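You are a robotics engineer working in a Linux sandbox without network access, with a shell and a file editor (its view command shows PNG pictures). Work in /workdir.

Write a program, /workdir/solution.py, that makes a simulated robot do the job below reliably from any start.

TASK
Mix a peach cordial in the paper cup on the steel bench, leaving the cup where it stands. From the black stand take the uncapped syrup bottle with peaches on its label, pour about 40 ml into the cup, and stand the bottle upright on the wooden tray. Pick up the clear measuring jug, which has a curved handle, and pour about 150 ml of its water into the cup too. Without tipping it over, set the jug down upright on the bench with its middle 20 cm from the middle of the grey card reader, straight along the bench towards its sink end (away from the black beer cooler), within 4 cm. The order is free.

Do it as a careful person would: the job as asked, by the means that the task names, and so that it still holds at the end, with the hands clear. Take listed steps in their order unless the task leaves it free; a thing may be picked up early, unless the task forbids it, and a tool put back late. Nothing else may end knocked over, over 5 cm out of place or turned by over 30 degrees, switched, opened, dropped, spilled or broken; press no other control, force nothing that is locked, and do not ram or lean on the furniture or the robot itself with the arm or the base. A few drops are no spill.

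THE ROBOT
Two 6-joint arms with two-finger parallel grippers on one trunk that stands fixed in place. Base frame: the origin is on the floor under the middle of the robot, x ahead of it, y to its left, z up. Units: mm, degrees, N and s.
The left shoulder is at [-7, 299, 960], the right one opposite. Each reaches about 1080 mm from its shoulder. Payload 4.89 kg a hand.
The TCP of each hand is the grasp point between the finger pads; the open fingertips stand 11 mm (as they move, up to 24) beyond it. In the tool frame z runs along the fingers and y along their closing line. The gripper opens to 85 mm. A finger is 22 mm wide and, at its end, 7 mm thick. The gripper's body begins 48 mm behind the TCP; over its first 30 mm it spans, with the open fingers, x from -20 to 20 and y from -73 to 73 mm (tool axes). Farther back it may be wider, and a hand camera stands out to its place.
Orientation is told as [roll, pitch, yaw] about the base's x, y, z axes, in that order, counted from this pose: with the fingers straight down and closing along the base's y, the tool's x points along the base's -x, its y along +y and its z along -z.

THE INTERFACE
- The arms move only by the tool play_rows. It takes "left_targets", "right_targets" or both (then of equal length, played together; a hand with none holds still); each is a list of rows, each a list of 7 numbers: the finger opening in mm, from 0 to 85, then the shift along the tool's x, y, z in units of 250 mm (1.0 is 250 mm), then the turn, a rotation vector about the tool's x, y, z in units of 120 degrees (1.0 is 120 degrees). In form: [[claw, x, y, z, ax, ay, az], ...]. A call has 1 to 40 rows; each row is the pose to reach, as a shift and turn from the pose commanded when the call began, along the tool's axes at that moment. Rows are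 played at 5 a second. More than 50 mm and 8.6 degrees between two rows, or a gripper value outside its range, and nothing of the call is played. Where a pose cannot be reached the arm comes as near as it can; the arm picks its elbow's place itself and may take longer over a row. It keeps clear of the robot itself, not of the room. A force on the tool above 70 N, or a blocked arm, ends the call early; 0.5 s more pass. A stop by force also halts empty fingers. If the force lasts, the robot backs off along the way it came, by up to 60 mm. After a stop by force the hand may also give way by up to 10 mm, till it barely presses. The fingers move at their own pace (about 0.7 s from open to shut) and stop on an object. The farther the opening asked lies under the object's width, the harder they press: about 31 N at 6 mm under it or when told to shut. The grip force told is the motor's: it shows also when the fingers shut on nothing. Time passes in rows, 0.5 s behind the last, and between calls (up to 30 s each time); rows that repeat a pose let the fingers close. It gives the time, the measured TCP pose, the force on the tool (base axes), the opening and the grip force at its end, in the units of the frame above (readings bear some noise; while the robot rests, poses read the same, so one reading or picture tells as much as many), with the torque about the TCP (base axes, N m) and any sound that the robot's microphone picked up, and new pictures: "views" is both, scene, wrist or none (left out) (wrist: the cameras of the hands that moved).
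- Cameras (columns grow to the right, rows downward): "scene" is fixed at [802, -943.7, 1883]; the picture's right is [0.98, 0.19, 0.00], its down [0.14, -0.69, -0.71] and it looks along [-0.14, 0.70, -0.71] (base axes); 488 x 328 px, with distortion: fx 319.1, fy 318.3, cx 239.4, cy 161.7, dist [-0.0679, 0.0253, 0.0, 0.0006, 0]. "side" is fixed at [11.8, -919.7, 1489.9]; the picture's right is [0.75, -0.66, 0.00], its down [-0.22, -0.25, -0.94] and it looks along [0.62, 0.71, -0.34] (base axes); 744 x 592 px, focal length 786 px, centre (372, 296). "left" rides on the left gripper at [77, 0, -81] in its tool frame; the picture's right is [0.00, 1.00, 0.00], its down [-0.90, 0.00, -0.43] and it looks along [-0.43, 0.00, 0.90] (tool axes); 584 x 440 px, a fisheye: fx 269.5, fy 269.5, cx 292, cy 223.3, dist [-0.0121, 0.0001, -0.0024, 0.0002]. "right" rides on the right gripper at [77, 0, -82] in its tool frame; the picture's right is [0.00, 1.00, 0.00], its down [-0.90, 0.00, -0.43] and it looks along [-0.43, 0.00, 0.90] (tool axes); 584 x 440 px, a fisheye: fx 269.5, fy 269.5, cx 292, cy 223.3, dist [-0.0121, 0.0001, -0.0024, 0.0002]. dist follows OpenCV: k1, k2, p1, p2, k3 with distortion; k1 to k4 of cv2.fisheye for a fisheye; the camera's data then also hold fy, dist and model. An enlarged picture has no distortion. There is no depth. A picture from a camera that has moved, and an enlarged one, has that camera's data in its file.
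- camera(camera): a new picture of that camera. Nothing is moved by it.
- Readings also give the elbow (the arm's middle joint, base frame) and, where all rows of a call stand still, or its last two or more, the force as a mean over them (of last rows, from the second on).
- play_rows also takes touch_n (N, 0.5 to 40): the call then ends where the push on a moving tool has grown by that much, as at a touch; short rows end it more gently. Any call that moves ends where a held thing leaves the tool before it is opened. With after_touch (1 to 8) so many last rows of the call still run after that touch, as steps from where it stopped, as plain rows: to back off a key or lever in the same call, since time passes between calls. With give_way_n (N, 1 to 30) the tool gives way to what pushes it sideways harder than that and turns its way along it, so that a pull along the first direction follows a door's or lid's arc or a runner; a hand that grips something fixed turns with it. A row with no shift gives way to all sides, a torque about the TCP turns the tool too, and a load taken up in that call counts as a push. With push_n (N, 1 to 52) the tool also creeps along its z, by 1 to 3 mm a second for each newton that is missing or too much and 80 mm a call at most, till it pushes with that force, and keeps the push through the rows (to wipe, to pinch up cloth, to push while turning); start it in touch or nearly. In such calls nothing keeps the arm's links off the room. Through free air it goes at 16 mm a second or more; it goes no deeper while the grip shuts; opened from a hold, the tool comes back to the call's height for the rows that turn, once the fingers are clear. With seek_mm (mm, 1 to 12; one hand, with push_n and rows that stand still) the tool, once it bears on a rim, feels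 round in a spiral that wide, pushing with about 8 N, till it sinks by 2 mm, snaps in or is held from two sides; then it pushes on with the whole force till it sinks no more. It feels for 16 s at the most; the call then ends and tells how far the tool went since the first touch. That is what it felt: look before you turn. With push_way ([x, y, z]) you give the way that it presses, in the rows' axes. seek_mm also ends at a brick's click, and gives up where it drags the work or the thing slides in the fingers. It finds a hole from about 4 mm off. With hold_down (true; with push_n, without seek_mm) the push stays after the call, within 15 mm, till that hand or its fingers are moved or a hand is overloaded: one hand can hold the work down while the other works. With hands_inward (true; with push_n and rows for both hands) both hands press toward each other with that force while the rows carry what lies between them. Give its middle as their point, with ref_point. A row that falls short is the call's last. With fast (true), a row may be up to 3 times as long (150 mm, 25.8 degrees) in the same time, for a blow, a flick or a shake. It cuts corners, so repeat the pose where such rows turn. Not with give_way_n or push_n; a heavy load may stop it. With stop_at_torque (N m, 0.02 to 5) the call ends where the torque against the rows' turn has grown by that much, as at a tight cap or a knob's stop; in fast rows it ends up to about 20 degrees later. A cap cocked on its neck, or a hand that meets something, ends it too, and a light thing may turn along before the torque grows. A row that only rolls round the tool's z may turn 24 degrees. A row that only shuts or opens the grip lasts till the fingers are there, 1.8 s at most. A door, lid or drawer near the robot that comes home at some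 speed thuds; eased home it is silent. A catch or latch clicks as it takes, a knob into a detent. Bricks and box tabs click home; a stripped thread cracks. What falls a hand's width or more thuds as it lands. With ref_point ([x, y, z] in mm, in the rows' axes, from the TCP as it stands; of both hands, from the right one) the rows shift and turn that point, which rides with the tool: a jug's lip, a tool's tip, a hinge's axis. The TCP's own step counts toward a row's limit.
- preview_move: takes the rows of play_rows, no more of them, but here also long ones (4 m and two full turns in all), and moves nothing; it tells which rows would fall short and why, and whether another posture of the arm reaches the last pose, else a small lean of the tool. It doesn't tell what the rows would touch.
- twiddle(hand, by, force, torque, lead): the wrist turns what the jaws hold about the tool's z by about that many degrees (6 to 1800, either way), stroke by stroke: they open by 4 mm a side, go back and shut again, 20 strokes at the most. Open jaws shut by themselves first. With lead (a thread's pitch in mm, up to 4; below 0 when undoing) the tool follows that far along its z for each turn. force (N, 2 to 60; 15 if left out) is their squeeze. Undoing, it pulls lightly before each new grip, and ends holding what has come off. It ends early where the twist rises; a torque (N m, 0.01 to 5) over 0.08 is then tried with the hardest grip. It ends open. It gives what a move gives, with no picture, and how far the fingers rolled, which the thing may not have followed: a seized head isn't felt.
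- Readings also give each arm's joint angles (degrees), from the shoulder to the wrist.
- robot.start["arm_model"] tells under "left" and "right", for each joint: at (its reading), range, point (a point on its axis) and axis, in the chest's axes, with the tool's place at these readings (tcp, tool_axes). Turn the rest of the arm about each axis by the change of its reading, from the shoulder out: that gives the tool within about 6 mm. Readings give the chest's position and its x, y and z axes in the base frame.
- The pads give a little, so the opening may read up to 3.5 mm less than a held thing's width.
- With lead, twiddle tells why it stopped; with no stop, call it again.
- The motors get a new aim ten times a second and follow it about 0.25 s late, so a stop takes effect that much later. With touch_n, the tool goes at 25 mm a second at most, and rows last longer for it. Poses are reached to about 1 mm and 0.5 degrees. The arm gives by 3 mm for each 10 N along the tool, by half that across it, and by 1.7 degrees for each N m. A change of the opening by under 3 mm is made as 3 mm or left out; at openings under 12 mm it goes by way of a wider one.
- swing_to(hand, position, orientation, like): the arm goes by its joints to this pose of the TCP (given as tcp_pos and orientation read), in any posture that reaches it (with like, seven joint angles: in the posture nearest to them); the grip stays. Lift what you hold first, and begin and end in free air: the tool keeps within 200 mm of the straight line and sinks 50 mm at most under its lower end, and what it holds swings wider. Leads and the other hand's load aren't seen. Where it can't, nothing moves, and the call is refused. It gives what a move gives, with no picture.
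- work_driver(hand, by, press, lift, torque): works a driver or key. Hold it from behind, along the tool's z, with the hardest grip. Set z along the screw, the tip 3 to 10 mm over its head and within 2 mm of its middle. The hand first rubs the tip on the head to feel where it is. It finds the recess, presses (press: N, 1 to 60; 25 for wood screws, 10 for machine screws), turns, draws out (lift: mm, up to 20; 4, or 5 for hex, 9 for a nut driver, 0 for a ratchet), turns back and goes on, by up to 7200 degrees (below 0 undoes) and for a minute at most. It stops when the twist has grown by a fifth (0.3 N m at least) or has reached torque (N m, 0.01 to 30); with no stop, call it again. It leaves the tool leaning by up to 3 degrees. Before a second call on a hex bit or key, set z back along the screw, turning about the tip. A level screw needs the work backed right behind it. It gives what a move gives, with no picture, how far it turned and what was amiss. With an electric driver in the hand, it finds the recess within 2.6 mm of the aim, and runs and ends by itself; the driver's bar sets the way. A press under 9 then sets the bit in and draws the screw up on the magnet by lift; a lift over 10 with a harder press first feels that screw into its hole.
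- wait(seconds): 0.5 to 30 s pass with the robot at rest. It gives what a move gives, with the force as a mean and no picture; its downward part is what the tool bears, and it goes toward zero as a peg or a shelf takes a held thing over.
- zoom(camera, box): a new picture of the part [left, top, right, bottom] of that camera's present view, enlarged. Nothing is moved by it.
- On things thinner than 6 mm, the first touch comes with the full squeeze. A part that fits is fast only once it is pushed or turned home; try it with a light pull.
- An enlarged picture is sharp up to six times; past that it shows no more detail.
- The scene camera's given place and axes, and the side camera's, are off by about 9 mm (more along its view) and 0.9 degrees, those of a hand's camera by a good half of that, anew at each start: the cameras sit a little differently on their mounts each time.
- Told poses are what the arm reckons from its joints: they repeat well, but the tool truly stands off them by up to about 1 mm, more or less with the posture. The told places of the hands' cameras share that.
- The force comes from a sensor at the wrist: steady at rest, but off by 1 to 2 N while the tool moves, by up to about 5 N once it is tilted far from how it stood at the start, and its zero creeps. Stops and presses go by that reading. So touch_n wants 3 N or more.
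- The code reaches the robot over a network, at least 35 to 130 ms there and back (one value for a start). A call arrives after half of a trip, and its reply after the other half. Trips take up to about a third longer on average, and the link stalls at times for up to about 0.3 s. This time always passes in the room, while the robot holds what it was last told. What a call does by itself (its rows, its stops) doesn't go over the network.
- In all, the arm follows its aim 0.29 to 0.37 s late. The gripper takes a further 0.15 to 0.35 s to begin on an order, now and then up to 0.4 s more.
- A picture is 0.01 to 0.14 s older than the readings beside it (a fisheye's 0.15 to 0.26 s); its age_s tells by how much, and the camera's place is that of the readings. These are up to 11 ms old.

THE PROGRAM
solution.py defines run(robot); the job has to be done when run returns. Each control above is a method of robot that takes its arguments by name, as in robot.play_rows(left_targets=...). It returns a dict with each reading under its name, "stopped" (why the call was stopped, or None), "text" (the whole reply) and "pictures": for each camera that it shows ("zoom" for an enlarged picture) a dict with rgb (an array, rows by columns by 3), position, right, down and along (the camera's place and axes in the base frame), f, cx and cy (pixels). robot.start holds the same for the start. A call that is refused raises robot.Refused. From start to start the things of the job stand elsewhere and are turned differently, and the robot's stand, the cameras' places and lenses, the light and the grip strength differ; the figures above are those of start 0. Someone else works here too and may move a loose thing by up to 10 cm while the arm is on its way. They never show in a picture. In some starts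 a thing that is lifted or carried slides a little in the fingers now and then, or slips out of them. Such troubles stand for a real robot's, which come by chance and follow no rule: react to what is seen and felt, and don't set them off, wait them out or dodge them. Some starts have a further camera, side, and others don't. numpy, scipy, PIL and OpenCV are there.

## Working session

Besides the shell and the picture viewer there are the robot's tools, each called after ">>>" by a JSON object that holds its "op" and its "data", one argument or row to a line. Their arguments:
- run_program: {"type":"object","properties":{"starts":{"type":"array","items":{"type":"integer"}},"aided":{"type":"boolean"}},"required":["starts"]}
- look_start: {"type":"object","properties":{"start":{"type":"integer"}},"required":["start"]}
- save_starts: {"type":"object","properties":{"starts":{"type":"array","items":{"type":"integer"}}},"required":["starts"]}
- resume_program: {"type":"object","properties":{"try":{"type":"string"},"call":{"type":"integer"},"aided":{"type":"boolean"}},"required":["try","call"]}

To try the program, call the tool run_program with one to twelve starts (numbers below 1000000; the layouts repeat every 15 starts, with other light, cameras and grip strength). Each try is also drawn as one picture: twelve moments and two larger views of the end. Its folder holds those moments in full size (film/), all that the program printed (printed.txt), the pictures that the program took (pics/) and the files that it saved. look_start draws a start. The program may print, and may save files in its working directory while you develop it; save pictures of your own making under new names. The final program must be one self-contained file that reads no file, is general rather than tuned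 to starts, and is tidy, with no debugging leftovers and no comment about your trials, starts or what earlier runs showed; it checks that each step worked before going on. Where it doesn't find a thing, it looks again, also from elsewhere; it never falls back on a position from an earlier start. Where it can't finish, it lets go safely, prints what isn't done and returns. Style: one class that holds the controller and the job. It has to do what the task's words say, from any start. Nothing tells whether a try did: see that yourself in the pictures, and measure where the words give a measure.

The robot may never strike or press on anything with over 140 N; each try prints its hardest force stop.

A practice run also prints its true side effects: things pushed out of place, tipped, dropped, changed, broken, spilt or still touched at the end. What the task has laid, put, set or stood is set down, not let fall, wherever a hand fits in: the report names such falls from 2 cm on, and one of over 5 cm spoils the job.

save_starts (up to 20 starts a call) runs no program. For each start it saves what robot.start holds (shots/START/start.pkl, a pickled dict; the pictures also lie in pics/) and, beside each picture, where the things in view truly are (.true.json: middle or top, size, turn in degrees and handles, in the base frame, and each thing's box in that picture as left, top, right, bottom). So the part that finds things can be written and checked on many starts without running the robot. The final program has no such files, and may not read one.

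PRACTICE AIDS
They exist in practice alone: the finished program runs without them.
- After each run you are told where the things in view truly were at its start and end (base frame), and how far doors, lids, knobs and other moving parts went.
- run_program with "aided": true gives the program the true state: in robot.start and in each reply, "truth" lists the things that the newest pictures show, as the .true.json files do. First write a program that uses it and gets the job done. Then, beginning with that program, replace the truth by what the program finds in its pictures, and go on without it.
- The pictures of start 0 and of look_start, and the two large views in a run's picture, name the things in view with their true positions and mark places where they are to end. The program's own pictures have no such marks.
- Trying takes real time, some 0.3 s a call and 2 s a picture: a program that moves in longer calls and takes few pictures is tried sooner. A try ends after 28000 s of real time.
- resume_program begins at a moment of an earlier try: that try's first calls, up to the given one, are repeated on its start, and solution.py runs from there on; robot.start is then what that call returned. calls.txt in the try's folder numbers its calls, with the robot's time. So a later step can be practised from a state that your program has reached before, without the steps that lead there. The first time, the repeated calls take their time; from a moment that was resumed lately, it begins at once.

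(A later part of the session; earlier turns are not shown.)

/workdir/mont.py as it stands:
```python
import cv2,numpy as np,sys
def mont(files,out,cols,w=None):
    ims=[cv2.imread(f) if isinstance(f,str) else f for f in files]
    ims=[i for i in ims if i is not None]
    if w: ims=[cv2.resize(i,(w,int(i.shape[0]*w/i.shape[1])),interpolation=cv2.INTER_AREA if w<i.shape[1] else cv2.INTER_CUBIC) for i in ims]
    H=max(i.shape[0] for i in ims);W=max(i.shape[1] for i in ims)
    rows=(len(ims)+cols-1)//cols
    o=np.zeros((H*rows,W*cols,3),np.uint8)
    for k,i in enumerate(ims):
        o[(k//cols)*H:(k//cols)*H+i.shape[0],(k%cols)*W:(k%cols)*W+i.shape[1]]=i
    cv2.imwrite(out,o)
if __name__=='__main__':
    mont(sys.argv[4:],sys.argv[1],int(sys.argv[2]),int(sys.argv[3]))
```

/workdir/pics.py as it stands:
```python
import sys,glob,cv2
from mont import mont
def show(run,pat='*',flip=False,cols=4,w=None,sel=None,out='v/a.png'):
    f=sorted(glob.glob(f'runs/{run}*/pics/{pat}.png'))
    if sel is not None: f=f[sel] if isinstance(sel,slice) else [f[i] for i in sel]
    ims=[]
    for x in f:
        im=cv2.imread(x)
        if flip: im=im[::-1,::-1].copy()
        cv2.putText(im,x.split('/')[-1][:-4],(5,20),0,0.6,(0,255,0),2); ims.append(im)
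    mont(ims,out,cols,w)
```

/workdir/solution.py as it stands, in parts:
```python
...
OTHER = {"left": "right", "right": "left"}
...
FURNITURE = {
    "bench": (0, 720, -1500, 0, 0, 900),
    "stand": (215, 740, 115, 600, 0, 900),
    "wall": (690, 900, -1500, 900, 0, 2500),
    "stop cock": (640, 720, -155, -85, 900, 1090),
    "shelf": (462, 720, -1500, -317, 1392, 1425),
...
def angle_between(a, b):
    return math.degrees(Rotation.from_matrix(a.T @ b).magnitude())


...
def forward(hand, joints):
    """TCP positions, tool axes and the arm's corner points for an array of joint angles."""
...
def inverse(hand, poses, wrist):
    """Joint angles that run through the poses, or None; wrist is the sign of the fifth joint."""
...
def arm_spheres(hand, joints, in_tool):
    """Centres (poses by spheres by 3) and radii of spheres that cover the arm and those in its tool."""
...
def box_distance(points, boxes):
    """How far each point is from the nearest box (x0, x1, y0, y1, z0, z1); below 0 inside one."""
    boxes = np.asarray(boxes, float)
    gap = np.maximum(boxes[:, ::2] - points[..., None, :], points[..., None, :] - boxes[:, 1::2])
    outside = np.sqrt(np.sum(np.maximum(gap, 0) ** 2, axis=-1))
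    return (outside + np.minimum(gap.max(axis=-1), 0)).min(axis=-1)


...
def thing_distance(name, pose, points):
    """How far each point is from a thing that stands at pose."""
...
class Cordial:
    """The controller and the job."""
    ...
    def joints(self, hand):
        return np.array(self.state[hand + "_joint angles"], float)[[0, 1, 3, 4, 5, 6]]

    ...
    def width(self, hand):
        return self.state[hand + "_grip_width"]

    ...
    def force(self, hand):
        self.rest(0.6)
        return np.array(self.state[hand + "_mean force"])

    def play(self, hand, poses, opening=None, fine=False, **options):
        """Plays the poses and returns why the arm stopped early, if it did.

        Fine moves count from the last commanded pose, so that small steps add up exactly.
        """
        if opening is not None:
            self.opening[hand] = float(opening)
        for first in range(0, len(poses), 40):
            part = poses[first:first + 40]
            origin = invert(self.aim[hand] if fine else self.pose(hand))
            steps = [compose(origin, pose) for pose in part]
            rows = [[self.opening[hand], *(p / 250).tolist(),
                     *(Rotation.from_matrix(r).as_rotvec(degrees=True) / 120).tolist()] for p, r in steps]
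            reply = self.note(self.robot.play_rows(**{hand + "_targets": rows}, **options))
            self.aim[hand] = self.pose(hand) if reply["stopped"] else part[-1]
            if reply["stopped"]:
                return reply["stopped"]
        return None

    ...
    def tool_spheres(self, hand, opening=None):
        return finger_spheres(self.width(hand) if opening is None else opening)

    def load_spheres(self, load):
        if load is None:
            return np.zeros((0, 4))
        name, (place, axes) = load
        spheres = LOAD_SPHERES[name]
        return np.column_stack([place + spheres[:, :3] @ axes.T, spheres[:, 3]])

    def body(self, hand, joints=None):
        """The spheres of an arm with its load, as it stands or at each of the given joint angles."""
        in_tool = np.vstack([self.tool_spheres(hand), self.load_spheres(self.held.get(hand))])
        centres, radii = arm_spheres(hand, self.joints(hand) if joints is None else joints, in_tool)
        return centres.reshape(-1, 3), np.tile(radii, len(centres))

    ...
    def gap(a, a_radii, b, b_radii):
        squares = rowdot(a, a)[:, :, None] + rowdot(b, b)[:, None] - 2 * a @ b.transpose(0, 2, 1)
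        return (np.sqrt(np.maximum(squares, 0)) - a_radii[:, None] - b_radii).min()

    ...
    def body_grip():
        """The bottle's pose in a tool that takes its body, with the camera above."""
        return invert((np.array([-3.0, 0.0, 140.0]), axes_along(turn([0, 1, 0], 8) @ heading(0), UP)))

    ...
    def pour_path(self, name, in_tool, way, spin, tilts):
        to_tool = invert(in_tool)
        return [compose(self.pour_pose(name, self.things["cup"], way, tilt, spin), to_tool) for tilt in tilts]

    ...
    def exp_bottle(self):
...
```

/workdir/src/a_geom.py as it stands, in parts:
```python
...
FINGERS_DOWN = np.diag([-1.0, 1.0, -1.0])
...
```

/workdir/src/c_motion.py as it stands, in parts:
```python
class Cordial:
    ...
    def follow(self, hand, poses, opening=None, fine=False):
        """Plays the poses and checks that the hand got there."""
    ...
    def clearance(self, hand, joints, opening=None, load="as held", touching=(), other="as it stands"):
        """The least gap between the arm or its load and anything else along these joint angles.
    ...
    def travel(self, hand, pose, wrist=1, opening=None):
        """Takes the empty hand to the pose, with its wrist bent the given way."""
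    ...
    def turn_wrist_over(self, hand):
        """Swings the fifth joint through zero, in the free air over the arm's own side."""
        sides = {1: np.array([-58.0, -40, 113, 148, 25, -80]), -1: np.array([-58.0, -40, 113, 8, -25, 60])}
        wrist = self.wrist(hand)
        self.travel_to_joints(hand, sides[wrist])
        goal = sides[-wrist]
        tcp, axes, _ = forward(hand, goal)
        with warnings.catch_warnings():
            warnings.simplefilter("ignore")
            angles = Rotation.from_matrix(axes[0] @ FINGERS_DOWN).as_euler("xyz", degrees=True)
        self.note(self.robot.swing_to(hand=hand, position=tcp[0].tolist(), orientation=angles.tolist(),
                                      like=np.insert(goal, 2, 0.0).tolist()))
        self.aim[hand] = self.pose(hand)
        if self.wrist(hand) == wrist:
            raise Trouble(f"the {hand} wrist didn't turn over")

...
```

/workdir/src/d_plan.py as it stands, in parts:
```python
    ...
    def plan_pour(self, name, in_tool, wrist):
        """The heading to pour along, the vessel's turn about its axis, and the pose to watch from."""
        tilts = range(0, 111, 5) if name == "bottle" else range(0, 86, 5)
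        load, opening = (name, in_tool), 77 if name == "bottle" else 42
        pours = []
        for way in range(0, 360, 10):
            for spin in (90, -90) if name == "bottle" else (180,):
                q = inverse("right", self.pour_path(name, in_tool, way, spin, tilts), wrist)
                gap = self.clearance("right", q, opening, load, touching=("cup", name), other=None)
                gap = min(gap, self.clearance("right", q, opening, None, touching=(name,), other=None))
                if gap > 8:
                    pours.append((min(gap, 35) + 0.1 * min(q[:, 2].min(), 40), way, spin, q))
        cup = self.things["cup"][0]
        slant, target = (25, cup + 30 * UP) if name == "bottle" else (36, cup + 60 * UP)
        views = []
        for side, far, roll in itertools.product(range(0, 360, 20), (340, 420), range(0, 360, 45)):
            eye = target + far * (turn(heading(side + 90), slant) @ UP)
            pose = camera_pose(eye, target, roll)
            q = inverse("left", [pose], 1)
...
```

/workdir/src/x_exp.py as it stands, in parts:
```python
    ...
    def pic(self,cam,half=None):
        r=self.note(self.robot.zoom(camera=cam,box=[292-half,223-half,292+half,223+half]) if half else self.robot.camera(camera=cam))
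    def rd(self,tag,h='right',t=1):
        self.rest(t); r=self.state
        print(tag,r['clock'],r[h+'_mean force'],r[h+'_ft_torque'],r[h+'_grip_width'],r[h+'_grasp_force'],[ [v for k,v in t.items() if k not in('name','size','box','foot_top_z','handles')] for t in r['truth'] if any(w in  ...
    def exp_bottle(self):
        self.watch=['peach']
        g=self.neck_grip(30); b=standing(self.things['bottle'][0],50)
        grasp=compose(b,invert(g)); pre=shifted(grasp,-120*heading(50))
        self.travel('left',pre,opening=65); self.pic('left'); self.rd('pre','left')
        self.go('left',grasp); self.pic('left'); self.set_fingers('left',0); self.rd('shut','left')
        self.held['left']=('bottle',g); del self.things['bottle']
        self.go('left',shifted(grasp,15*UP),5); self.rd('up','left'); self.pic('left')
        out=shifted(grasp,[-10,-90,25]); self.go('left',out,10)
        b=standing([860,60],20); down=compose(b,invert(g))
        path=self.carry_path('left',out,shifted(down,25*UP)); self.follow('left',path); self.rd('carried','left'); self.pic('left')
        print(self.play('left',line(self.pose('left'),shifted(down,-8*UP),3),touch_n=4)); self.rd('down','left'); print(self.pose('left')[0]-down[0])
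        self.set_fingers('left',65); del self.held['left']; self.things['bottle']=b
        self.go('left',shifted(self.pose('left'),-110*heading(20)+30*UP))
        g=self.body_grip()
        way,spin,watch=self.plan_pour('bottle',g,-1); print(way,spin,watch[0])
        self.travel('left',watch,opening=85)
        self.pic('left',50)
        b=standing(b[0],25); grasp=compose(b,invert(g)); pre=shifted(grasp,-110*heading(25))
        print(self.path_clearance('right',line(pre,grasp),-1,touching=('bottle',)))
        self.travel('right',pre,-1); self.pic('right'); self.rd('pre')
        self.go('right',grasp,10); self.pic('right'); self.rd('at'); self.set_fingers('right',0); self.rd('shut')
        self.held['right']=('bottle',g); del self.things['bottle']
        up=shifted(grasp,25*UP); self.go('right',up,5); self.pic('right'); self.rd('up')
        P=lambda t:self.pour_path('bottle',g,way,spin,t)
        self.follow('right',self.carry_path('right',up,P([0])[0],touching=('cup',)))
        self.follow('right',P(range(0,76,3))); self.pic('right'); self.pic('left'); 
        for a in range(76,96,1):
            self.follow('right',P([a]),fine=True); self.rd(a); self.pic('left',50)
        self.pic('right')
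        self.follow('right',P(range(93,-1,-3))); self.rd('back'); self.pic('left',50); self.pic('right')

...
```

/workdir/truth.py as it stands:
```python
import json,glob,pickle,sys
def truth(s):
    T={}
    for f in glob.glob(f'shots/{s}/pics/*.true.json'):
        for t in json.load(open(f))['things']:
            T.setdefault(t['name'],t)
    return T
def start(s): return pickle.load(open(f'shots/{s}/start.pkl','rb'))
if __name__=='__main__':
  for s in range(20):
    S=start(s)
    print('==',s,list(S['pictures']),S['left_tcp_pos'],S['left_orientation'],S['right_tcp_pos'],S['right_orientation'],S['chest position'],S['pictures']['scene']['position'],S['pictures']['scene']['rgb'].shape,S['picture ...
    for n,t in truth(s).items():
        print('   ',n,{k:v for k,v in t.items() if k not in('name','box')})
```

>>> {"op": "run_program", "data": {
  "starts": [0],
  "aided": true
}}

```text
start 0: the program ran to its end; ended at 135 s after 102 calls; force stops 0; side effects: paper cup tipped; paper cup was pushed out of place; syrup peach is still touched; picture: runs/006_start0/film.png
truly, at the start (base frame, mm): peach syrup bottle middle [766.0, 381.0, 1058.0], turned -48.0 degrees; paper cup middle [699.0, 121.0, 956.0], turned 103.0 degrees; serving tray top [960.0, -475.0, 909.0], turned -90.0 degrees; measuring jug middle [590.0, -212.0, 972.0], turned 4.0 degrees; steel work bench top [770.0, -510.0, 900.0], turned -90.0 degrees
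truly, at the end (base frame, mm): peach syrup bottle middle [627.0, 206.0, 1102.0], turned -63.0 degrees; paper cup middle [630.0, 295.0, 921.0], turned 31.0 degrees; serving tray top [960.0, -475.0, 909.0], turned -90.0 degrees; measuring jug middle [590.0, -212.0, 972.0], turned 4.0 degrees; steel work bench top [770.0, -510.0, 900.0], turned -90.0 degrees; tall beer glass middle [688.0, 401.0, 979.0], turned 75.0 degrees; strawberry syrup bottle middle [851.0, 382.0, 1058.0], turned -28.0 degrees; card reader one key middle [673.0, -71.0, 934.0], slid to -0.0 (shut 0.0, open 2.0); card reader four key middle [657.0, -71.0, 931.0], slid to -0.0 (shut 0.0, open 2.0); card reader two key middle [673.0, -88.0, 934.0], slid to -0.0 (shut 0.0, open 2.0); syrup bottle cap middle [851.0, 382.0, 1206.0], turned -28.0 degrees; card reader seven key middle [641.0, -71.0, 928.0], slid to -0.0 (shut 0.0, open 2.0); card reader five key middle [657.0, -88.0, 931.0], slid to -0.0 (shut 0.0, open 2.0); card reader cancel key middle [624.0, -71.0, 925.0], slid to -0.0 (shut 0.0, open 2.0); card reader three key middle [673.0, -104.0, 934.0], slid to -0.0 (shut 0.0, open 2.0); card reader eight key middle [641.0, -88.0, 928.0], slid to -0.0 (shut 0.0, open 2.0)
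truly, parts that move: chilled water tap handle turns from 0 (shut) to 48 (open) degrees: 0 at the start, 0 to 0 on the way, 0 at the end; beer tap handle turns from 0 (shut) to 48 (open) degrees: 0 at the start, 0 to 0 on the way, 0 at the end; water flow lever turns from 0 (shut) to 90 (open) degrees: 80 at the start, 80 to 80 on the way, 80 at the end; beer flow lever turns from 0 (shut) to 90 (open) degrees: 80 at the start, 80 to 80 on the way, 80 at the end; water stop cock turns from -90 (shut) to 0 (open) degrees: 0 at the start, 0 to 0 on the way, 0 at the end; bucket bail turns from 0 (shut) to 170 (open) degrees: -0 at the start, -0 to -0 on the way, -0 at the end; card reader one key slides from 0 (shut) to 2 (open) mm: -0 at the start, -0 to -0 on the way, -0 at the end; card reader four key slides from 0 (shut) to 2 (open) mm: -0 at the start, -0 to -0 on the way, -0 at the end
[0.2 0.2 0.2]
310 90 [ 682.2   21.2 1228.4]
2.307670554322641
pre 51.2 [0.04, 0.72, -2.97] [0.05, -0.44, -0.07] 85.2 0.2 [[[859.0, 58.0, 1058.0], -78.0, 0]]
at 56.8 [-0.04, 0.61, -2.85] [0.05, -0.41, -0.06] 85.2 0.2 [[[859.0, 58.0, 1058.0], -78.0, 0]]
shut 61.2 [0.21, 0.36, 0.39] [-0.09, -0.37, 0.0] 74.8 30.4 [[[859.0, 60.0, 1058.0], -77.0, 0]]
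up 64.5 [0.35, 0.54, -9.64] [0.09, -0.47, -0.06] 74.8 30.9 [[[860.0, 60.0, 1081.0], -78.0, 0]]
76 77.7 [0.01, 1.94, -9.53] [0.04, -0.42, -0.18] 74.8 30.9 [[[590.0, 250.0, 1019.0], -93.0, 76]]
77 80.3 [0.33, 0.81, -8.74] [-0.01, -0.38, -0.05] 74.8 31.3 [[[589.0, 250.0, 1017.0], -95.0, 77]]
78 82.8 [0.32, 1.59, -8.3] [-0.08, -0.31, -0.12] 74.8 31.2 [[[589.0, 251.0, 1015.0], -98.0, 78]]
79 85.3 [0.68, 1.49, -9.39] [0.04, -0.43, -0.08] 74.8 30.9 [[[589.0, 251.0, 1017.0], -100.0, 79]]
80 87.9 [0.53, 0.65, -9.26] [0.01, -0.39, 0.03] 74.8 30.7 [[[588.0, 252.0, 1020.0], -102.0, 80]]
81 90.4 [0.48, 1.08, -9.17] [0.0, -0.36, -0.04] 74.8 30.7 [[[588.0, 252.0, 1023.0], -106.0, 81]]
82 93.0 [0.4, 1.58, -9.51] [0.05, -0.42, -0.09] 74.8 31.0 [[[588.0, 252.0, 1025.0], -108.0, 82]]
83 95.5 [0.55, 0.91, -9.6] [0.05, -0.42, -0.04] 74.8 30.9 [[[588.0, 252.0, 1028.0], -111.0, 83]]
84 98.0 [0.51, 1.19, -9.89] [0.1, -0.43, -0.07] 74.8 30.6 [[[588.0, 252.0, 1031.0], -116.0, 84]]
85 100.5 [0.78, 1.71, -9.41] [0.07, -0.39, -0.09] 74.8 30.8 [[[588.0, 252.0, 1034.0], -119.0, 85]]
86 103.1 [1.11, 1.22, -10.07] [0.14, -0.47, -0.01] 74.8 30.2 [[[588.0, 252.0, 1037.0], -124.0, 86]]
87 105.6 [0.07, 0.51, -9.53] [0.1, -0.41, -0.07] 74.8 30.7 [[[588.0, 252.0, 1040.0], -127.0, 87]]
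88 108.1 [0.47, 0.85, -9.18] [0.08, -0.37, -0.03] 74.8 30.6 [[[588.0, 252.0, 1043.0], -132.0, 88]]
89 110.7 [0.83, 1.35, -9.44] [0.07, -0.37, -0.04] 74.8 31.1 [[[588.0, 252.0, 1045.0], -136.0, 89]]
90 113.2 [0.63, 1.09, -9.79] [0.13, -0.4, -0.03] 74.8 29.8 [[[588.0, 252.0, 1048.0], -140.0, 90]]
91 115.7 [0.24, 1.32, -9.22] [0.08, -0.34, -0.1] 74.8 30.4 [[[589.0, 252.0, 1051.0], -146.0, 91]]
92 118.3 [0.62, 0.9, -10.01] [0.15, -0.41, -0.04] 74.8 30.6 [[[589.0, 252.0, 1054.0], -150.0, 92]]
93 120.8 [0.53, 1.07, -9.64] [0.11, -0.36, -0.04] 74.8 30.8 [[[589.0, 252.0, 1056.0], -154.0, 93]]
94 123.3 [0.79, 0.85, -9.36] [0.16, -0.39, -0.03] 74.8 30.5 [[[589.0, 251.0, 1059.0], -157.0, 94]]
95 125.9 [0.69, 0.6, -9.57] [0.15, -0.36, 0.01] 74.8 31.0 [[[589.0, 251.0, 1062.0], -161.0, 95]]
back 134.7 [0.69, 1.07, -9.38] [0.11, -0.3, -0.09] 74.8 30.5 [[[627.0, 206.0, 1102.0], -63.0, 0]]
```

```bash
cd /workdir; head -12 runs/006_start0/printed.txt; python3 - <<'E'
from pics import *
show('006','0[0-9][0-9]_[lr]*',w=480,sel=slice(2,14))
E
```

```text
pre 5.0 [0.13, 0.19, -0.73] [0.06, -0.13, -0.01] 65.3 0.0 [[[766.0, 381.0, 1058.0], -48.0, 0]]
shut 11.0 [-0.03, 0.67, -0.72] [-0.09, -0.13, -0.11] 30.8 29.9 [[[766.0, 381.0, 1058.0], -48.0, 0]]
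up 13.9 [-0.2, 0.36, -6.7] [0.03, -0.12, -0.08] 30.8 30.7 [[[767.0, 380.0, 1072.0], -48.0, 0]]
carried 21.7 [-0.52, 2.54, -7.57] [-0.13, -0.28, -0.33] 30.8 30.2 [[[859.0, 60.0, 1083.0], -78.0, 0]]
stopped in row 11 (left hand): the force on the tool changed by as much as was asked; the commanded pose now lies on the row's line, as far along as the tool got
down 26.1 [-0.22, 2.01, -5.2] [-0.15, -0.27, -0.3] 30.8 30.1 [[[860.0, 59.0, 1058.0], -78.0, 0]]
[0.2 0.2 0.2]
310 90 [ 682.2   21.2 1228.4]
2.307670554322641
pre 51.2 [0.04, 0.72, -2.97] [0.05, -0.44, -0.07] 85.2 0.2 [[[859.0, 58.0, 1058.0], -78.0, 0]]
at 56.8 [-0.04, 0.61, -2.85] [0.05, -0.41, -0.06] 85.2 0.2 [[[859.0, 58.0, 1058.0], -78.0, 0]]
shut 61.2 [0.21, 0.36, 0.39] [-0.09, -0.37, 0.0] 74.8 30.4 [[[859.0, 60.0, 1058.0], -77.0, 0]]
```

View /workdir/v/a.png

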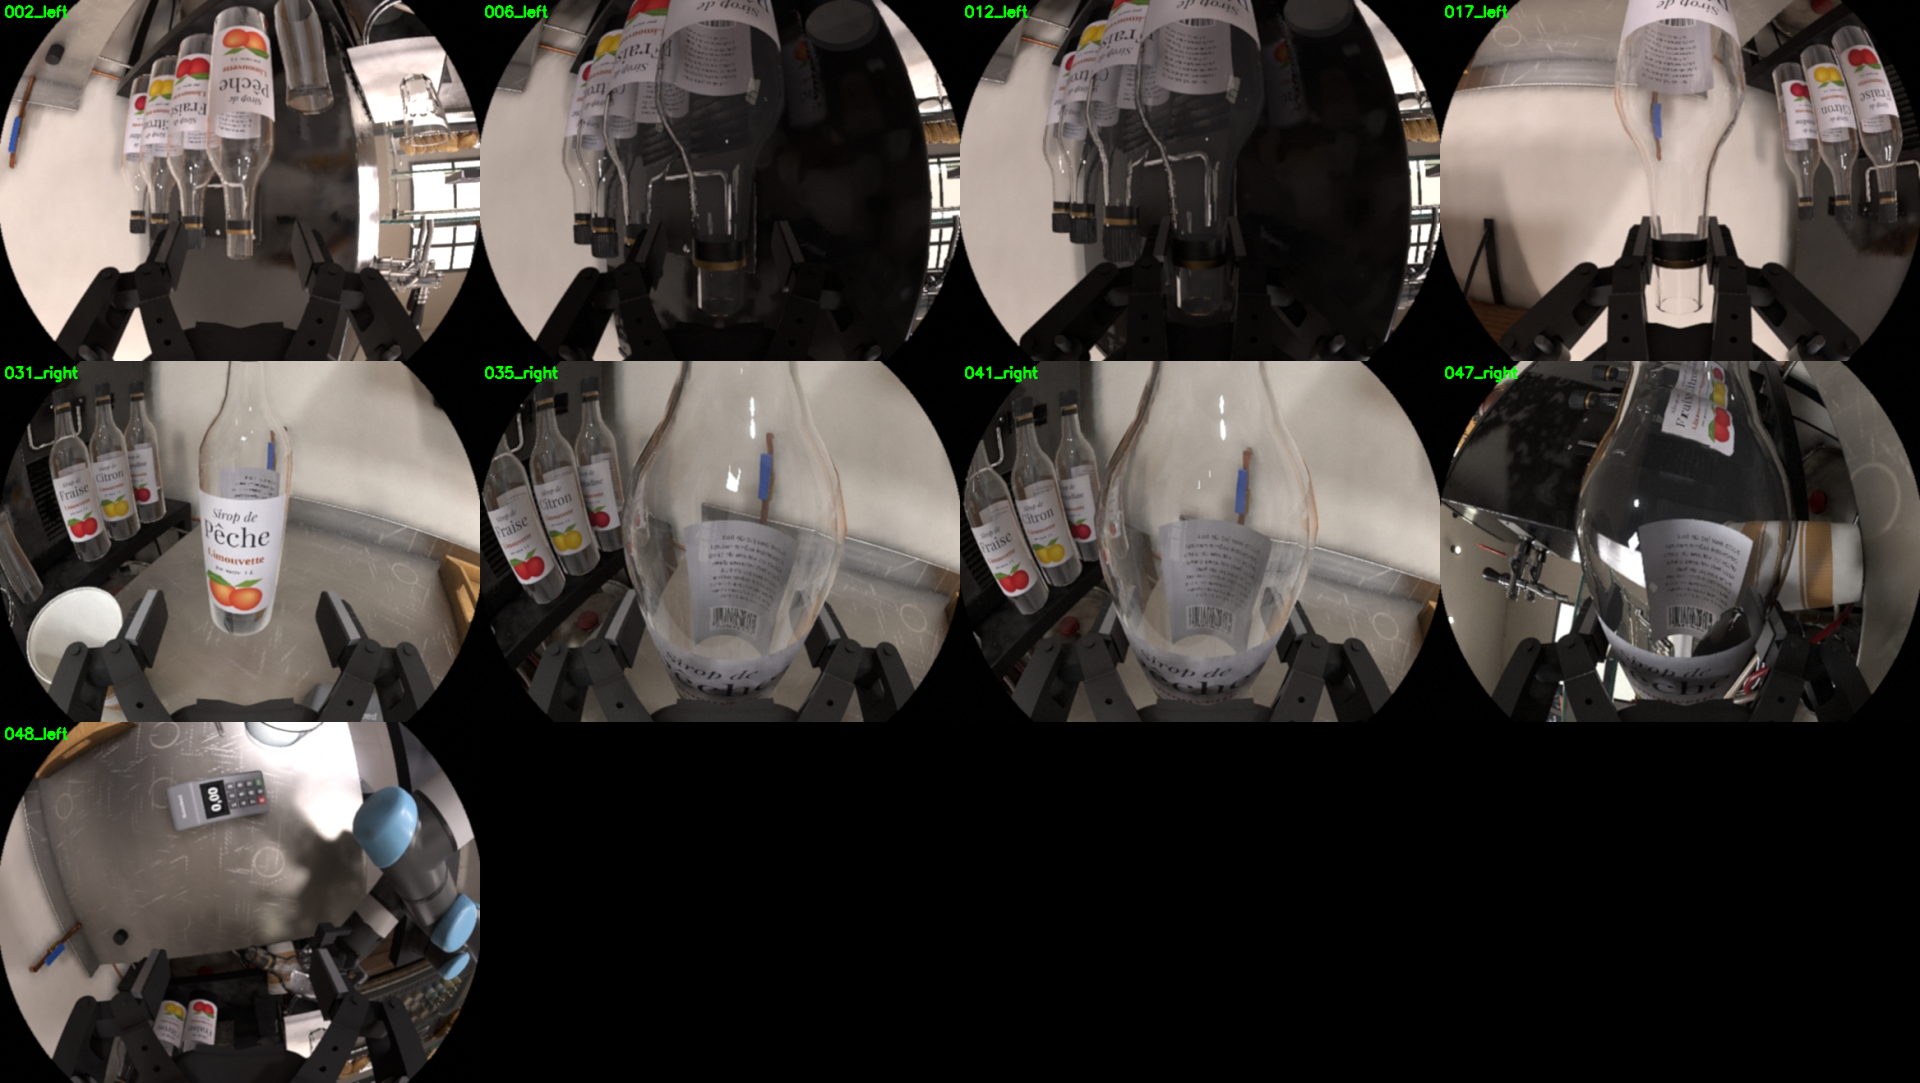

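View /workdir/runs/006_start0/film.png

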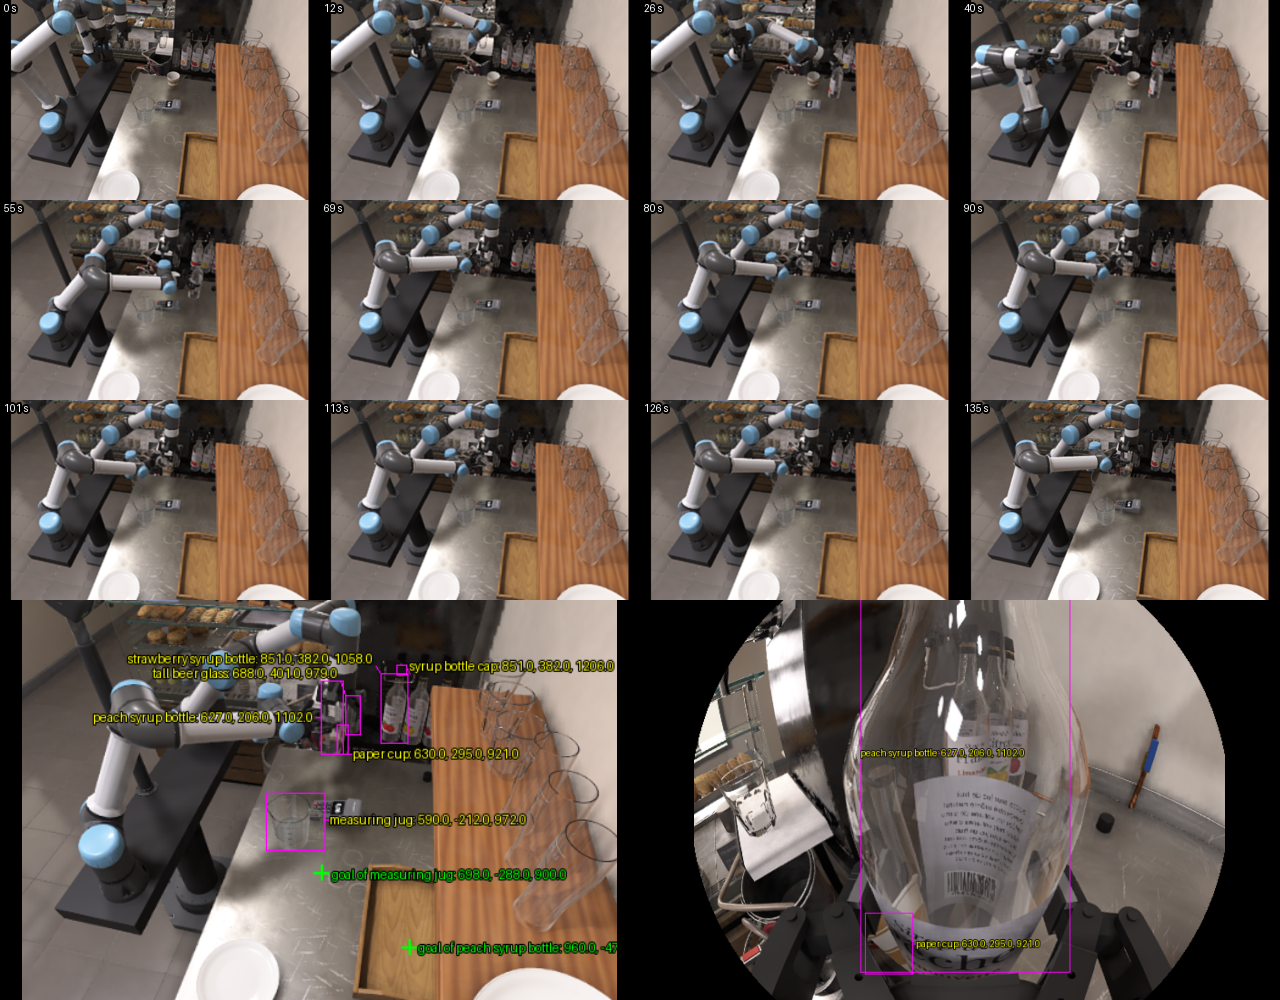

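```bash
cd /workdir/src; python3 - <<'E'
s=open('x_exp.py').read()
s=s.replace(",touching=('cup',))",")").replace("range(0,76,3)","range(0,92,3)").replace("range(76,96,1)","range(91,108,1)").replace("range(93,-1,-3)","range(105,-1,-3)").replace("self.watch=['peach']","self.watch=['peach','paper cup']")
s=s.replace("self.pic('left'); self.rd('pre'","self.rd('pre'").replace("self.pic('left'); self.set_f","self.set_f").replace("; self.pic('left')\n","\n").replace("self.pic('right'); self.rd","self.rd")
s=s.replace("self.rd(a); self.pic('left',50)","self.pic('left',50); self.rd(a); self.pic('left',50)")
open('x_exp.py','w').write(s)
s=open('d_plan.py').read()
s=s.replace('''                gap = min(gap, self.clearance("right", q, opening, None, touching=(name,), other=None))
                if gap > 8:''','''                gap = min(gap, self.clearance("right", q, opening, load, touching=(name,), other=None) + 15)
                if gap > 20:''')
open('d_plan.py','w').write(s)
E
cat a_geom.py c_motion.py d_plan.py x_exp.py > ../solution.py
```

```text
(no output)
```

>>> {"op": "run_program", "data": {
  "starts": [0],
  "aided": true
}}

```text
start 0: the program crashed; ended at 63 s after 26 calls; force stops 0; side effects: syrup peach is still touched; picture: runs/007_start0/film.png
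truly, at the start (base frame, mm): peach syrup bottle middle [766.0, 381.0, 1058.0], turned -48.0 degrees; paper cup middle [699.0, 121.0, 956.0], turned 103.0 degrees; serving tray top [960.0, -475.0, 909.0], turned -90.0 degrees; measuring jug middle [590.0, -212.0, 972.0], turned 4.0 degrees; steel work bench top [770.0, -510.0, 900.0], turned -90.0 degrees
truly, at the end (base frame, mm): peach syrup bottle middle [862.0, 61.0, 1083.0], turned -80.0 degrees; paper cup middle [699.0, 121.0, 956.0], turned 103.0 degrees; serving tray top [960.0, -475.0, 909.0], turned -90.0 degrees; measuring jug middle [590.0, -212.0, 972.0], turned 4.0 degrees; steel work bench top [770.0, -510.0, 900.0], turned -90.0 degrees; syrup bottle cap middle [1000.0, 150.0, 913.0], turned -90.0 degrees; water stop cock middle [1102.0, 100.0, 1045.0], turned to 0.0 degrees (shut -90.0, open 0.0); card reader middle [698.0, -88.0, 926.0], turned -90.0 degrees; card reader one key middle [673.0, -71.0, 934.0], slid to -0.0 (shut 0.0, open 2.0); card reader four key middle [657.0, -71.0, 931.0], slid to -0.0 (shut 0.0, open 2.0); card reader seven key middle [641.0, -71.0, 928.0], slid to -0.0 (shut 0.0, open 2.0); strawberry syrup bottle middle [851.0, 382.0, 1058.0], turned -28.0 degrees; lemon syrup bottle middle [936.0, 379.0, 1058.0], turned -40.0 degrees; syrup bottle cap middle [851.0, 382.0, 1206.0], turned -28.0 degrees; grenadine syrup bottle middle [1021.0, 376.0, 1058.0], turned -70.0 degrees; syrup bottle cap middle [936.0, 379.0, 1206.0], turned -40.0 degrees
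truly, parts that move: chilled water tap handle turns from 0 (shut) to 48 (open) degrees: 0 at the start, 0 to 0 on the way, 0 at the end; beer tap handle turns from 0 (shut) to 48 (open) degrees: 0 at the start, 0 to 0 on the way, 0 at the end; water stop cock turns from -90 (shut) to 0 (open) degrees: 0 at the start, 0 to 0 on the way, 0 at the end; card reader one key slides from 0 (shut) to 2 (open) mm: -0 at the start, -0 to -0 on the way, -0 at the end; card reader four key slides from 0 (shut) to 2 (open) mm: -0 at the start, -0 to -0 on the way, -0 at the end; card reader seven key slides from 0 (shut) to 2 (open) mm: -0 at the start, -0 to -0 on the way, -0 at the end
pre 4.9 [0.27, 0.14, -0.79] [0.05, -0.13, -0.02] 65.3 0.0 [[[766.0, 381.0, 1058.0], -48.0, 0], [[699.0, 121.0, 956.0], 103.0, 0]]
shut 10.9 [-0.36, 0.59, -0.84] [0.01, -0.16, -0.07] 30.8 31.0 [[[766.0, 381.0, 1058.0], -48.0, 0], [[699.0, 121.0, 956.0], 103.0, 0]]
up 13.7 [-0.18, 0.39, -7.06] [0.05, -0.17, -0.07] 30.8 30.5 [[[766.0, 380.0, 1072.0], -48.0, 0], [[699.0, 121.0, 956.0], 103.0, 0]]
carried 21.6 [-0.72, 2.4, -7.63] [-0.13, -0.31, -0.34] 30.8 30.9 [[[859.0, 60.0, 1082.0], -78.0, 0], [[699.0, 121.0, 956.0], 103.0, 0]]
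stopped in row 11 (left hand): the force on the tool changed by as much as was asked; the commanded pose now lies on the row's line, as far along as the tool got
down 26.0 [-0.29, 2.3, -4.94] [-0.16, -0.27, -0.27] 30.8 31.0 [[[859.0, 61.0, 1058.0], -78.0, 0], [[699.0, 121.0, 956.0], 103.0, 0]]
[0.  0.8 0.1]
310 90 [ 682.2   21.2 1228.4]
3.481424603282221
pre 50.6 [0.3, 0.65, -3.57] [0.08, -0.46, -0.05] 85.2 0.0 [[[860.0, 61.0, 1058.0], -78.0, 0], [[699.0, 121.0, 956.0], 103.0, 0]]
at 55.4 [-0.01, 0.61, -3.29] [0.06, -0.44, -0.06] 85.2 0.0 [[[860.0, 61.0, 1058.0], -78.0, 0], [[699.0, 121.0, 956.0], 103.0, 0]]
shut 59.5 [-0.01, 0.49, -3.15] [0.19, -0.45, -0.05] 74.0 31.0 [[[861.0, 60.0, 1058.0], -80.0, 0], [[699.0, 121.0, 956.0], 103.0, 0]]
up 63.0 [0.45, 1.03, -9.8] [0.07, -0.45, -0.09] 74.0 30.9 [[[862.0, 61.0, 1083.0], -80.0, 0], [[699.0, 121.0, 956.0], 103.0, 0]]
Traceback (most recent call last):
  File "solution.py", line 620, in run
    Cordial(robot).exp_bottle()
    ~~~~~~~~~~~~~~~~~~~~~~~~~^^
  File "solution.py", line 612, in exp_bottle
    self.follow('right',self.carry_path('right',up,P([0])[0]))
    ~~~~~~~~~~~^^^^^^^^^^^^^^^^^^^^^^^^^^^^^^^^^^^^^^^^^^^^^^^
  File "solution.py", line 322, in follow
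    stopped = self.play(hand, poses, opening, fine)
  File "solution.py", line 308, in play
    for first in range(0, len(poses), 40):
                          ~~~^^^^^^^
TypeError: object of type 'NoneType' has no len()
```

```bash
cd /workdir; cat > fake.py <<'E'
import numpy as np, warnings
from scipy.spatial.transform import Rotation
from truth import start,truth
READER={0:(698,-88),1:(582,-63),2:(588,-69),3:(678,-51),5:(563,-36),8:(605,171),10:(680,145),11:(629,-229),12:(591,-58),14:(486,-82),4:(905,75),6:(660,10),7:(830,20),9:(720,100),13:(800,130)}
class Refused(Exception): pass
class Fake:
    Refused=Refused
    def __init__(s,n,M):
        s.M=M; s.start=start(n); s.start['truth']=list(truth(n).values()); s.st=dict(s.start); s.calls=0; s.rows=0
        s.q={h:np.array(s.st[h+'_joint angles'])[[0,1,3,4,5,6]] for h in('left','right')}; s.w={'left':85.,'right':85.}; s.grasp=None
    def rep(s):
        for h in s.q:
            p,R,_=s.M.forward(h,s.q[h])
            with warnings.catch_warnings():
                warnings.simplefilter('ignore'); o=Rotation.from_matrix(R[0]@s.M.FINGERS_DOWN).as_euler('xyz',degrees=True)
            s.st.update({h+'_tcp_pos':list(p[0]),h+'_orientation':list(o),h+'_joint angles':list(np.insert(s.q[h],2,0)),h+'_grip_width':s.w[h],h+'_mean force':[0,0,0]})
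        s.st['stopped']=None; s.calls+=1; return dict(s.st)
    def play_rows(s,**k):
        for h in s.q:
            rows=k.get(h+'_targets')
            if not rows: continue
            p,R,_=s.M.forward(h,s.q[h]); p=p[0];R=R[0]; last=(p,R); assert len(rows)<=40
            for r in rows:
                P=(p+R@np.array(r[1:4])*250,R@Rotation.from_rotvec(np.array(r[4:])*120,degrees=True).as_matrix())
                assert np.linalg.norm(P[0]-last[0])<=49 and s.M.angle_between(P[1],last[1])<8.4,('row too long',np.linalg.norm(P[0]-last[0]),s.M.angle_between(P[1],last[1]))
                last=P; q=s.M.inverse(h,[P],1 if s.q[h][4]>0 else -1)
                assert q is not None,('unreachable',h,P,s.q[h])
                assert np.abs(q[0]-s.q[h]).max()<35,('jump',q,s.q[h])
                s.q[h]=q[0]; s.rows+=1
            s.w[h]=rows[-1][0] if rows[-1][0]>0 else (s.grasp or (30 if h=='left' else 75))
        return s.rep()
    def swing_to(s,hand,position,orientation,like): s.q[hand]=np.array(like)[[0,1,3,4,5,6]]; return s.rep()
    def wait(s,seconds): return s.rep()
    def camera(s,camera): return s.rep()
    def zoom(s,camera,box): return s.rep()
def why(c,M,hand,q,opening=None,load='as held',touching=()):
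    load=c.load_spheres(c.held.get(hand) if isinstance(load,str) else load)
    cen,rad=M.arm_spheres(hand,q,np.vstack([c.tool_spheres(hand,opening),load])); own=len(rad)-len(load)
    r=(cen-c.room[0])@c.room[1]; out=[]
    for n,b in M.FURNITURE.items():
        g=M.box_distance(r,[b])-rad
        if b[5]<=900: g=g[:,:own]
        out.append((round(g.min()),n,np.unravel_index(g.argmin(),g.shape)))
    for n,p in c.things.items():
        if n in touching: continue
        g=M.thing_distance(n,p,cen)-rad; out.append((round(g.min()),n,np.unravel_index(g.argmin(),g.shape)))
    L=len(M.LINK_SPHERES)
    out.append((round(c.gap(cen[:,L:],rad[L:],cen[:,:13],rad[:13])+15),'self',()))
    o=c.body(M.OTHER[hand]); out.append((round(c.gap(cen,rad,o[0][None],o[1])-10),'other',()))
    print([(a,b,tuple(int(i) for i in d)) for a,b,d in sorted(out)[:4]])
E
python3 - <<'E'
import solution as M, numpy as np, time
from fake import *
r=Fake(0,M); c=M.Cordial(r)
try: c.exp_bottle()
except TypeError as e: print(e)
print(len(M.LINK_SPHERES),len(M.HAND_SPHERES))
why(c,M,'right',c.joints('right'))
g=c.body_grip(); q=M.inverse('right',c.pour_path('bottle',g,310,90,range(0,111,5)),-1); print(q[::4]); why(c,M,'right',q)
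E
```

```text
pre 0.0 [0, 0, 0] [0.0, 0.0, 0.0] 65.0 0.0 [[[766.0, 381.0, 1058.0], -48.0, 0], [[699.0, 121.0, 956.0], 103.0, 0]]
shut 0.0 [0, 0, 0] [0.0, 0.0, 0.0] 30 0.0 [[[766.0, 381.0, 1058.0], -48.0, 0], [[699.0, 121.0, 956.0], 103.0, 0]]
up 0.0 [0, 0, 0] [0.0, 0.0, 0.0] 30 0.0 [[[766.0, 381.0, 1058.0], -48.0, 0], [[699.0, 121.0, 956.0], 103.0, 0]]
carried 0.0 [0, 0, 0] [0.0, 0.0, 0.0] 30 0.0 [[[766.0, 381.0, 1058.0], -48.0, 0], [[699.0, 121.0, 956.0], 103.0, 0]]
None
down 0.0 [0, 0, 0] [0.0, 0.0, 0.0] 30 0.0 [[[766.0, 381.0, 1058.0], -48.0, 0], [[699.0, 121.0, 956.0], 103.0, 0]]
[ 0.  0. -8.]
310 90 [ 682.2   21.2 1228.4]
3.7490207100970565Traceback (most recent call last):
  File "<stdin>", line 4, in <module>
  File "/workdir/solution.py", line 607, in exp_bottle
    self.travel('right',pre,-1); self.rd('pre')
    ~~~~~~~~~~~^^^^^^^^^^^^^^^^
  File "/workdir/solution.py", line 443, in travel
    self.turn_wrist_over(hand)
    ~~~~~~~~~~~~~~~~~~~~^^^^^^
  File "/workdir/solution.py", line 461, in turn_wrist_over
    self.travel_to_joints(hand, sides[wrist])
    ~~~~~~~~~~~~~~~~~~~~~^^^^^^^^^^^^^^^^^^^^
  File "/workdir/solution.py", line 455, in travel_to_joints
    self.follow(hand, list(zip(*forward(hand, path)[:2])), opening)
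    ~~~~~~~~~~~^^^^^^^^^^^^^^^^^^^^^^^^^^^^^^^^^^^^^^^^^^^^^^^^^^^^
  File "/workdir/solution.py", line 322, in follow
    stopped = self.play(hand, poses, opening, fine)
  File "/workdir/solution.py", line 314, in play
    reply = self.note(self.robot.play_rows(**{hand + "_targets": rows}, **options))
                      ~~~~~~~~~~~~~~~~~~~~^^^^^^^^^^^^^^^^^^^^^^^^^^^^^^^^^^^^^^^^
  File "/workdir/fake.py", line 27, in play_rows
    assert q is not None,('unreachable',h,P,s.q[h])
           ^^^^^^^^^^^^^
AssertionError: ('unreachable', 'right', (array([ 486.7, -419.1, 1469.8]), array([[ 0.1, -0.2,  1. ],
       [-0.9,  0.5,  0.2],
       [-0.5, -0.9, -0.1]])), array([-51.1, -37.3, 109.2, 140.3,  30.6, -71.1]))
```

```bash
cd /workdir; sed -i 's/np.array(\[-58.0, -40, 113, 148, 25, -80\]), -1: np.array(\[-58.0, -40, 113, 8, -25, 60\])/np.array([-62.0, -28, 104, 150, 25, -80]), -1: np.array([-62.0, -28, 104, 10, -25, 60])/' src/c_motion.py; (cd src; cat a_geom.py c_motion.py d_plan.py x_exp.py > ../solution.py); python3 - <<'E' | tail -14
import solution as M, numpy as np, time
from fake import *
print(M.forward('right',np.array([[-62.0, -28, 104, 150, 25, -80],[-62.0, -28, 104, 10, -25, 60]]))[0])
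r=Fake(0,M); c=M.Cordial(r)
try: c.exp_bottle()
except TypeError as e: print(e)
print(len(M.LINK_SPHERES),len(M.HAND_SPHERES))
why(c,M,'right',c.joints('right'))
g=c.body_grip(); q=M.inverse('right',c.pour_path('bottle',g,310,90,range(0,111,5)),-1); print(q[::4]); why(c,M,'right',q)
E
```

```text
pre 0.0 [0, 0, 0] [0.0, 0.0, 0.0] 85.0 0.1 [[[766.0, 381.0, 1058.0], -48.0, 0], [[699.0, 121.0, 956.0], 103.0, 0]]
at 0.0 [0, 0, 0] [0.0, 0.0, 0.0] 85.0 0.1 [[[766.0, 381.0, 1058.0], -48.0, 0], [[699.0, 121.0, 956.0], 103.0, 0]]
shut 0.0 [0, 0, 0] [0.0, 0.0, 0.0] 75 0.1 [[[766.0, 381.0, 1058.0], -48.0, 0], [[699.0, 121.0, 956.0], 103.0, 0]]
up 0.0 [0, 0, 0] [0.0, 0.0, 0.0] 75 0.1 [[[766.0, 381.0, 1058.0], -48.0, 0], [[699.0, 121.0, 956.0], 103.0, 0]]
object of type 'NoneType' has no len()
23 9
[(-2, 'other', ()), (56, 'cup', (0, 35)), (75, 'jug', (0, 28)), (79, 'reader', (0, 29))]
[[ 38.2  32.2  72.9   7.1 -88.2  -0.2]
 [ 38.6  32.1  72.7   7.2 -85.9  19.6]
 [ 38.3  32.4  75.   11.2 -83.2  39.5]
 [ 41.1  34.4  77.4  17.9 -84.1  59.8]
 [ 42.3  36.6  80.4  25.6 -84.4  80. ]
 [ 41.9  33.1  78.4  22.9 -84.  100. ]]
[(15, 'cup', (16, 54)), (48, 'bench', (16, 39)), (50, 'keg', (16, 38)), (52, 'other', ())]
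```

```bash
cd /workdir; python3 - <<'E'
s=open('src/x_exp.py').read()
s=s.replace("""        self.travel('left',watch,opening=85)
        self.pic('left',50)
""","""        self.travel('left',(np.array([300,300,1330.]),FINGERS_DOWN),opening=85)
""")
s=s.replace("        self.follow('right',P(range(0,92,3)))","        self.travel('left',watch); self.pic('left',50)\n        self.follow('right',P(range(0,92,3)))")
open('src/x_exp.py','w').write(s)
E
(cd src; cat a_geom.py c_motion.py d_plan.py x_exp.py > ../solution.py); python3 - <<'E' | tail -2
import solution as M, numpy as np, time
from fake import *
r=Fake(0,M); c=M.Cordial(r);c.exp_bottle()
E
```

```text
107 0.0 [0, 0, 0] [0.0, 0.0, 0.0] 75 0.1 [[[766.0, 381.0, 1058.0], -48.0, 0], [[699.0, 121.0, 956.0], 103.0, 0]]
back 0.0 [0, 0, 0] [0.0, 0.0, 0.0] 75 0.1 [[[766.0, 381.0, 1058.0], -48.0, 0], [[699.0, 121.0, 956.0], 103.0, 0]]
```

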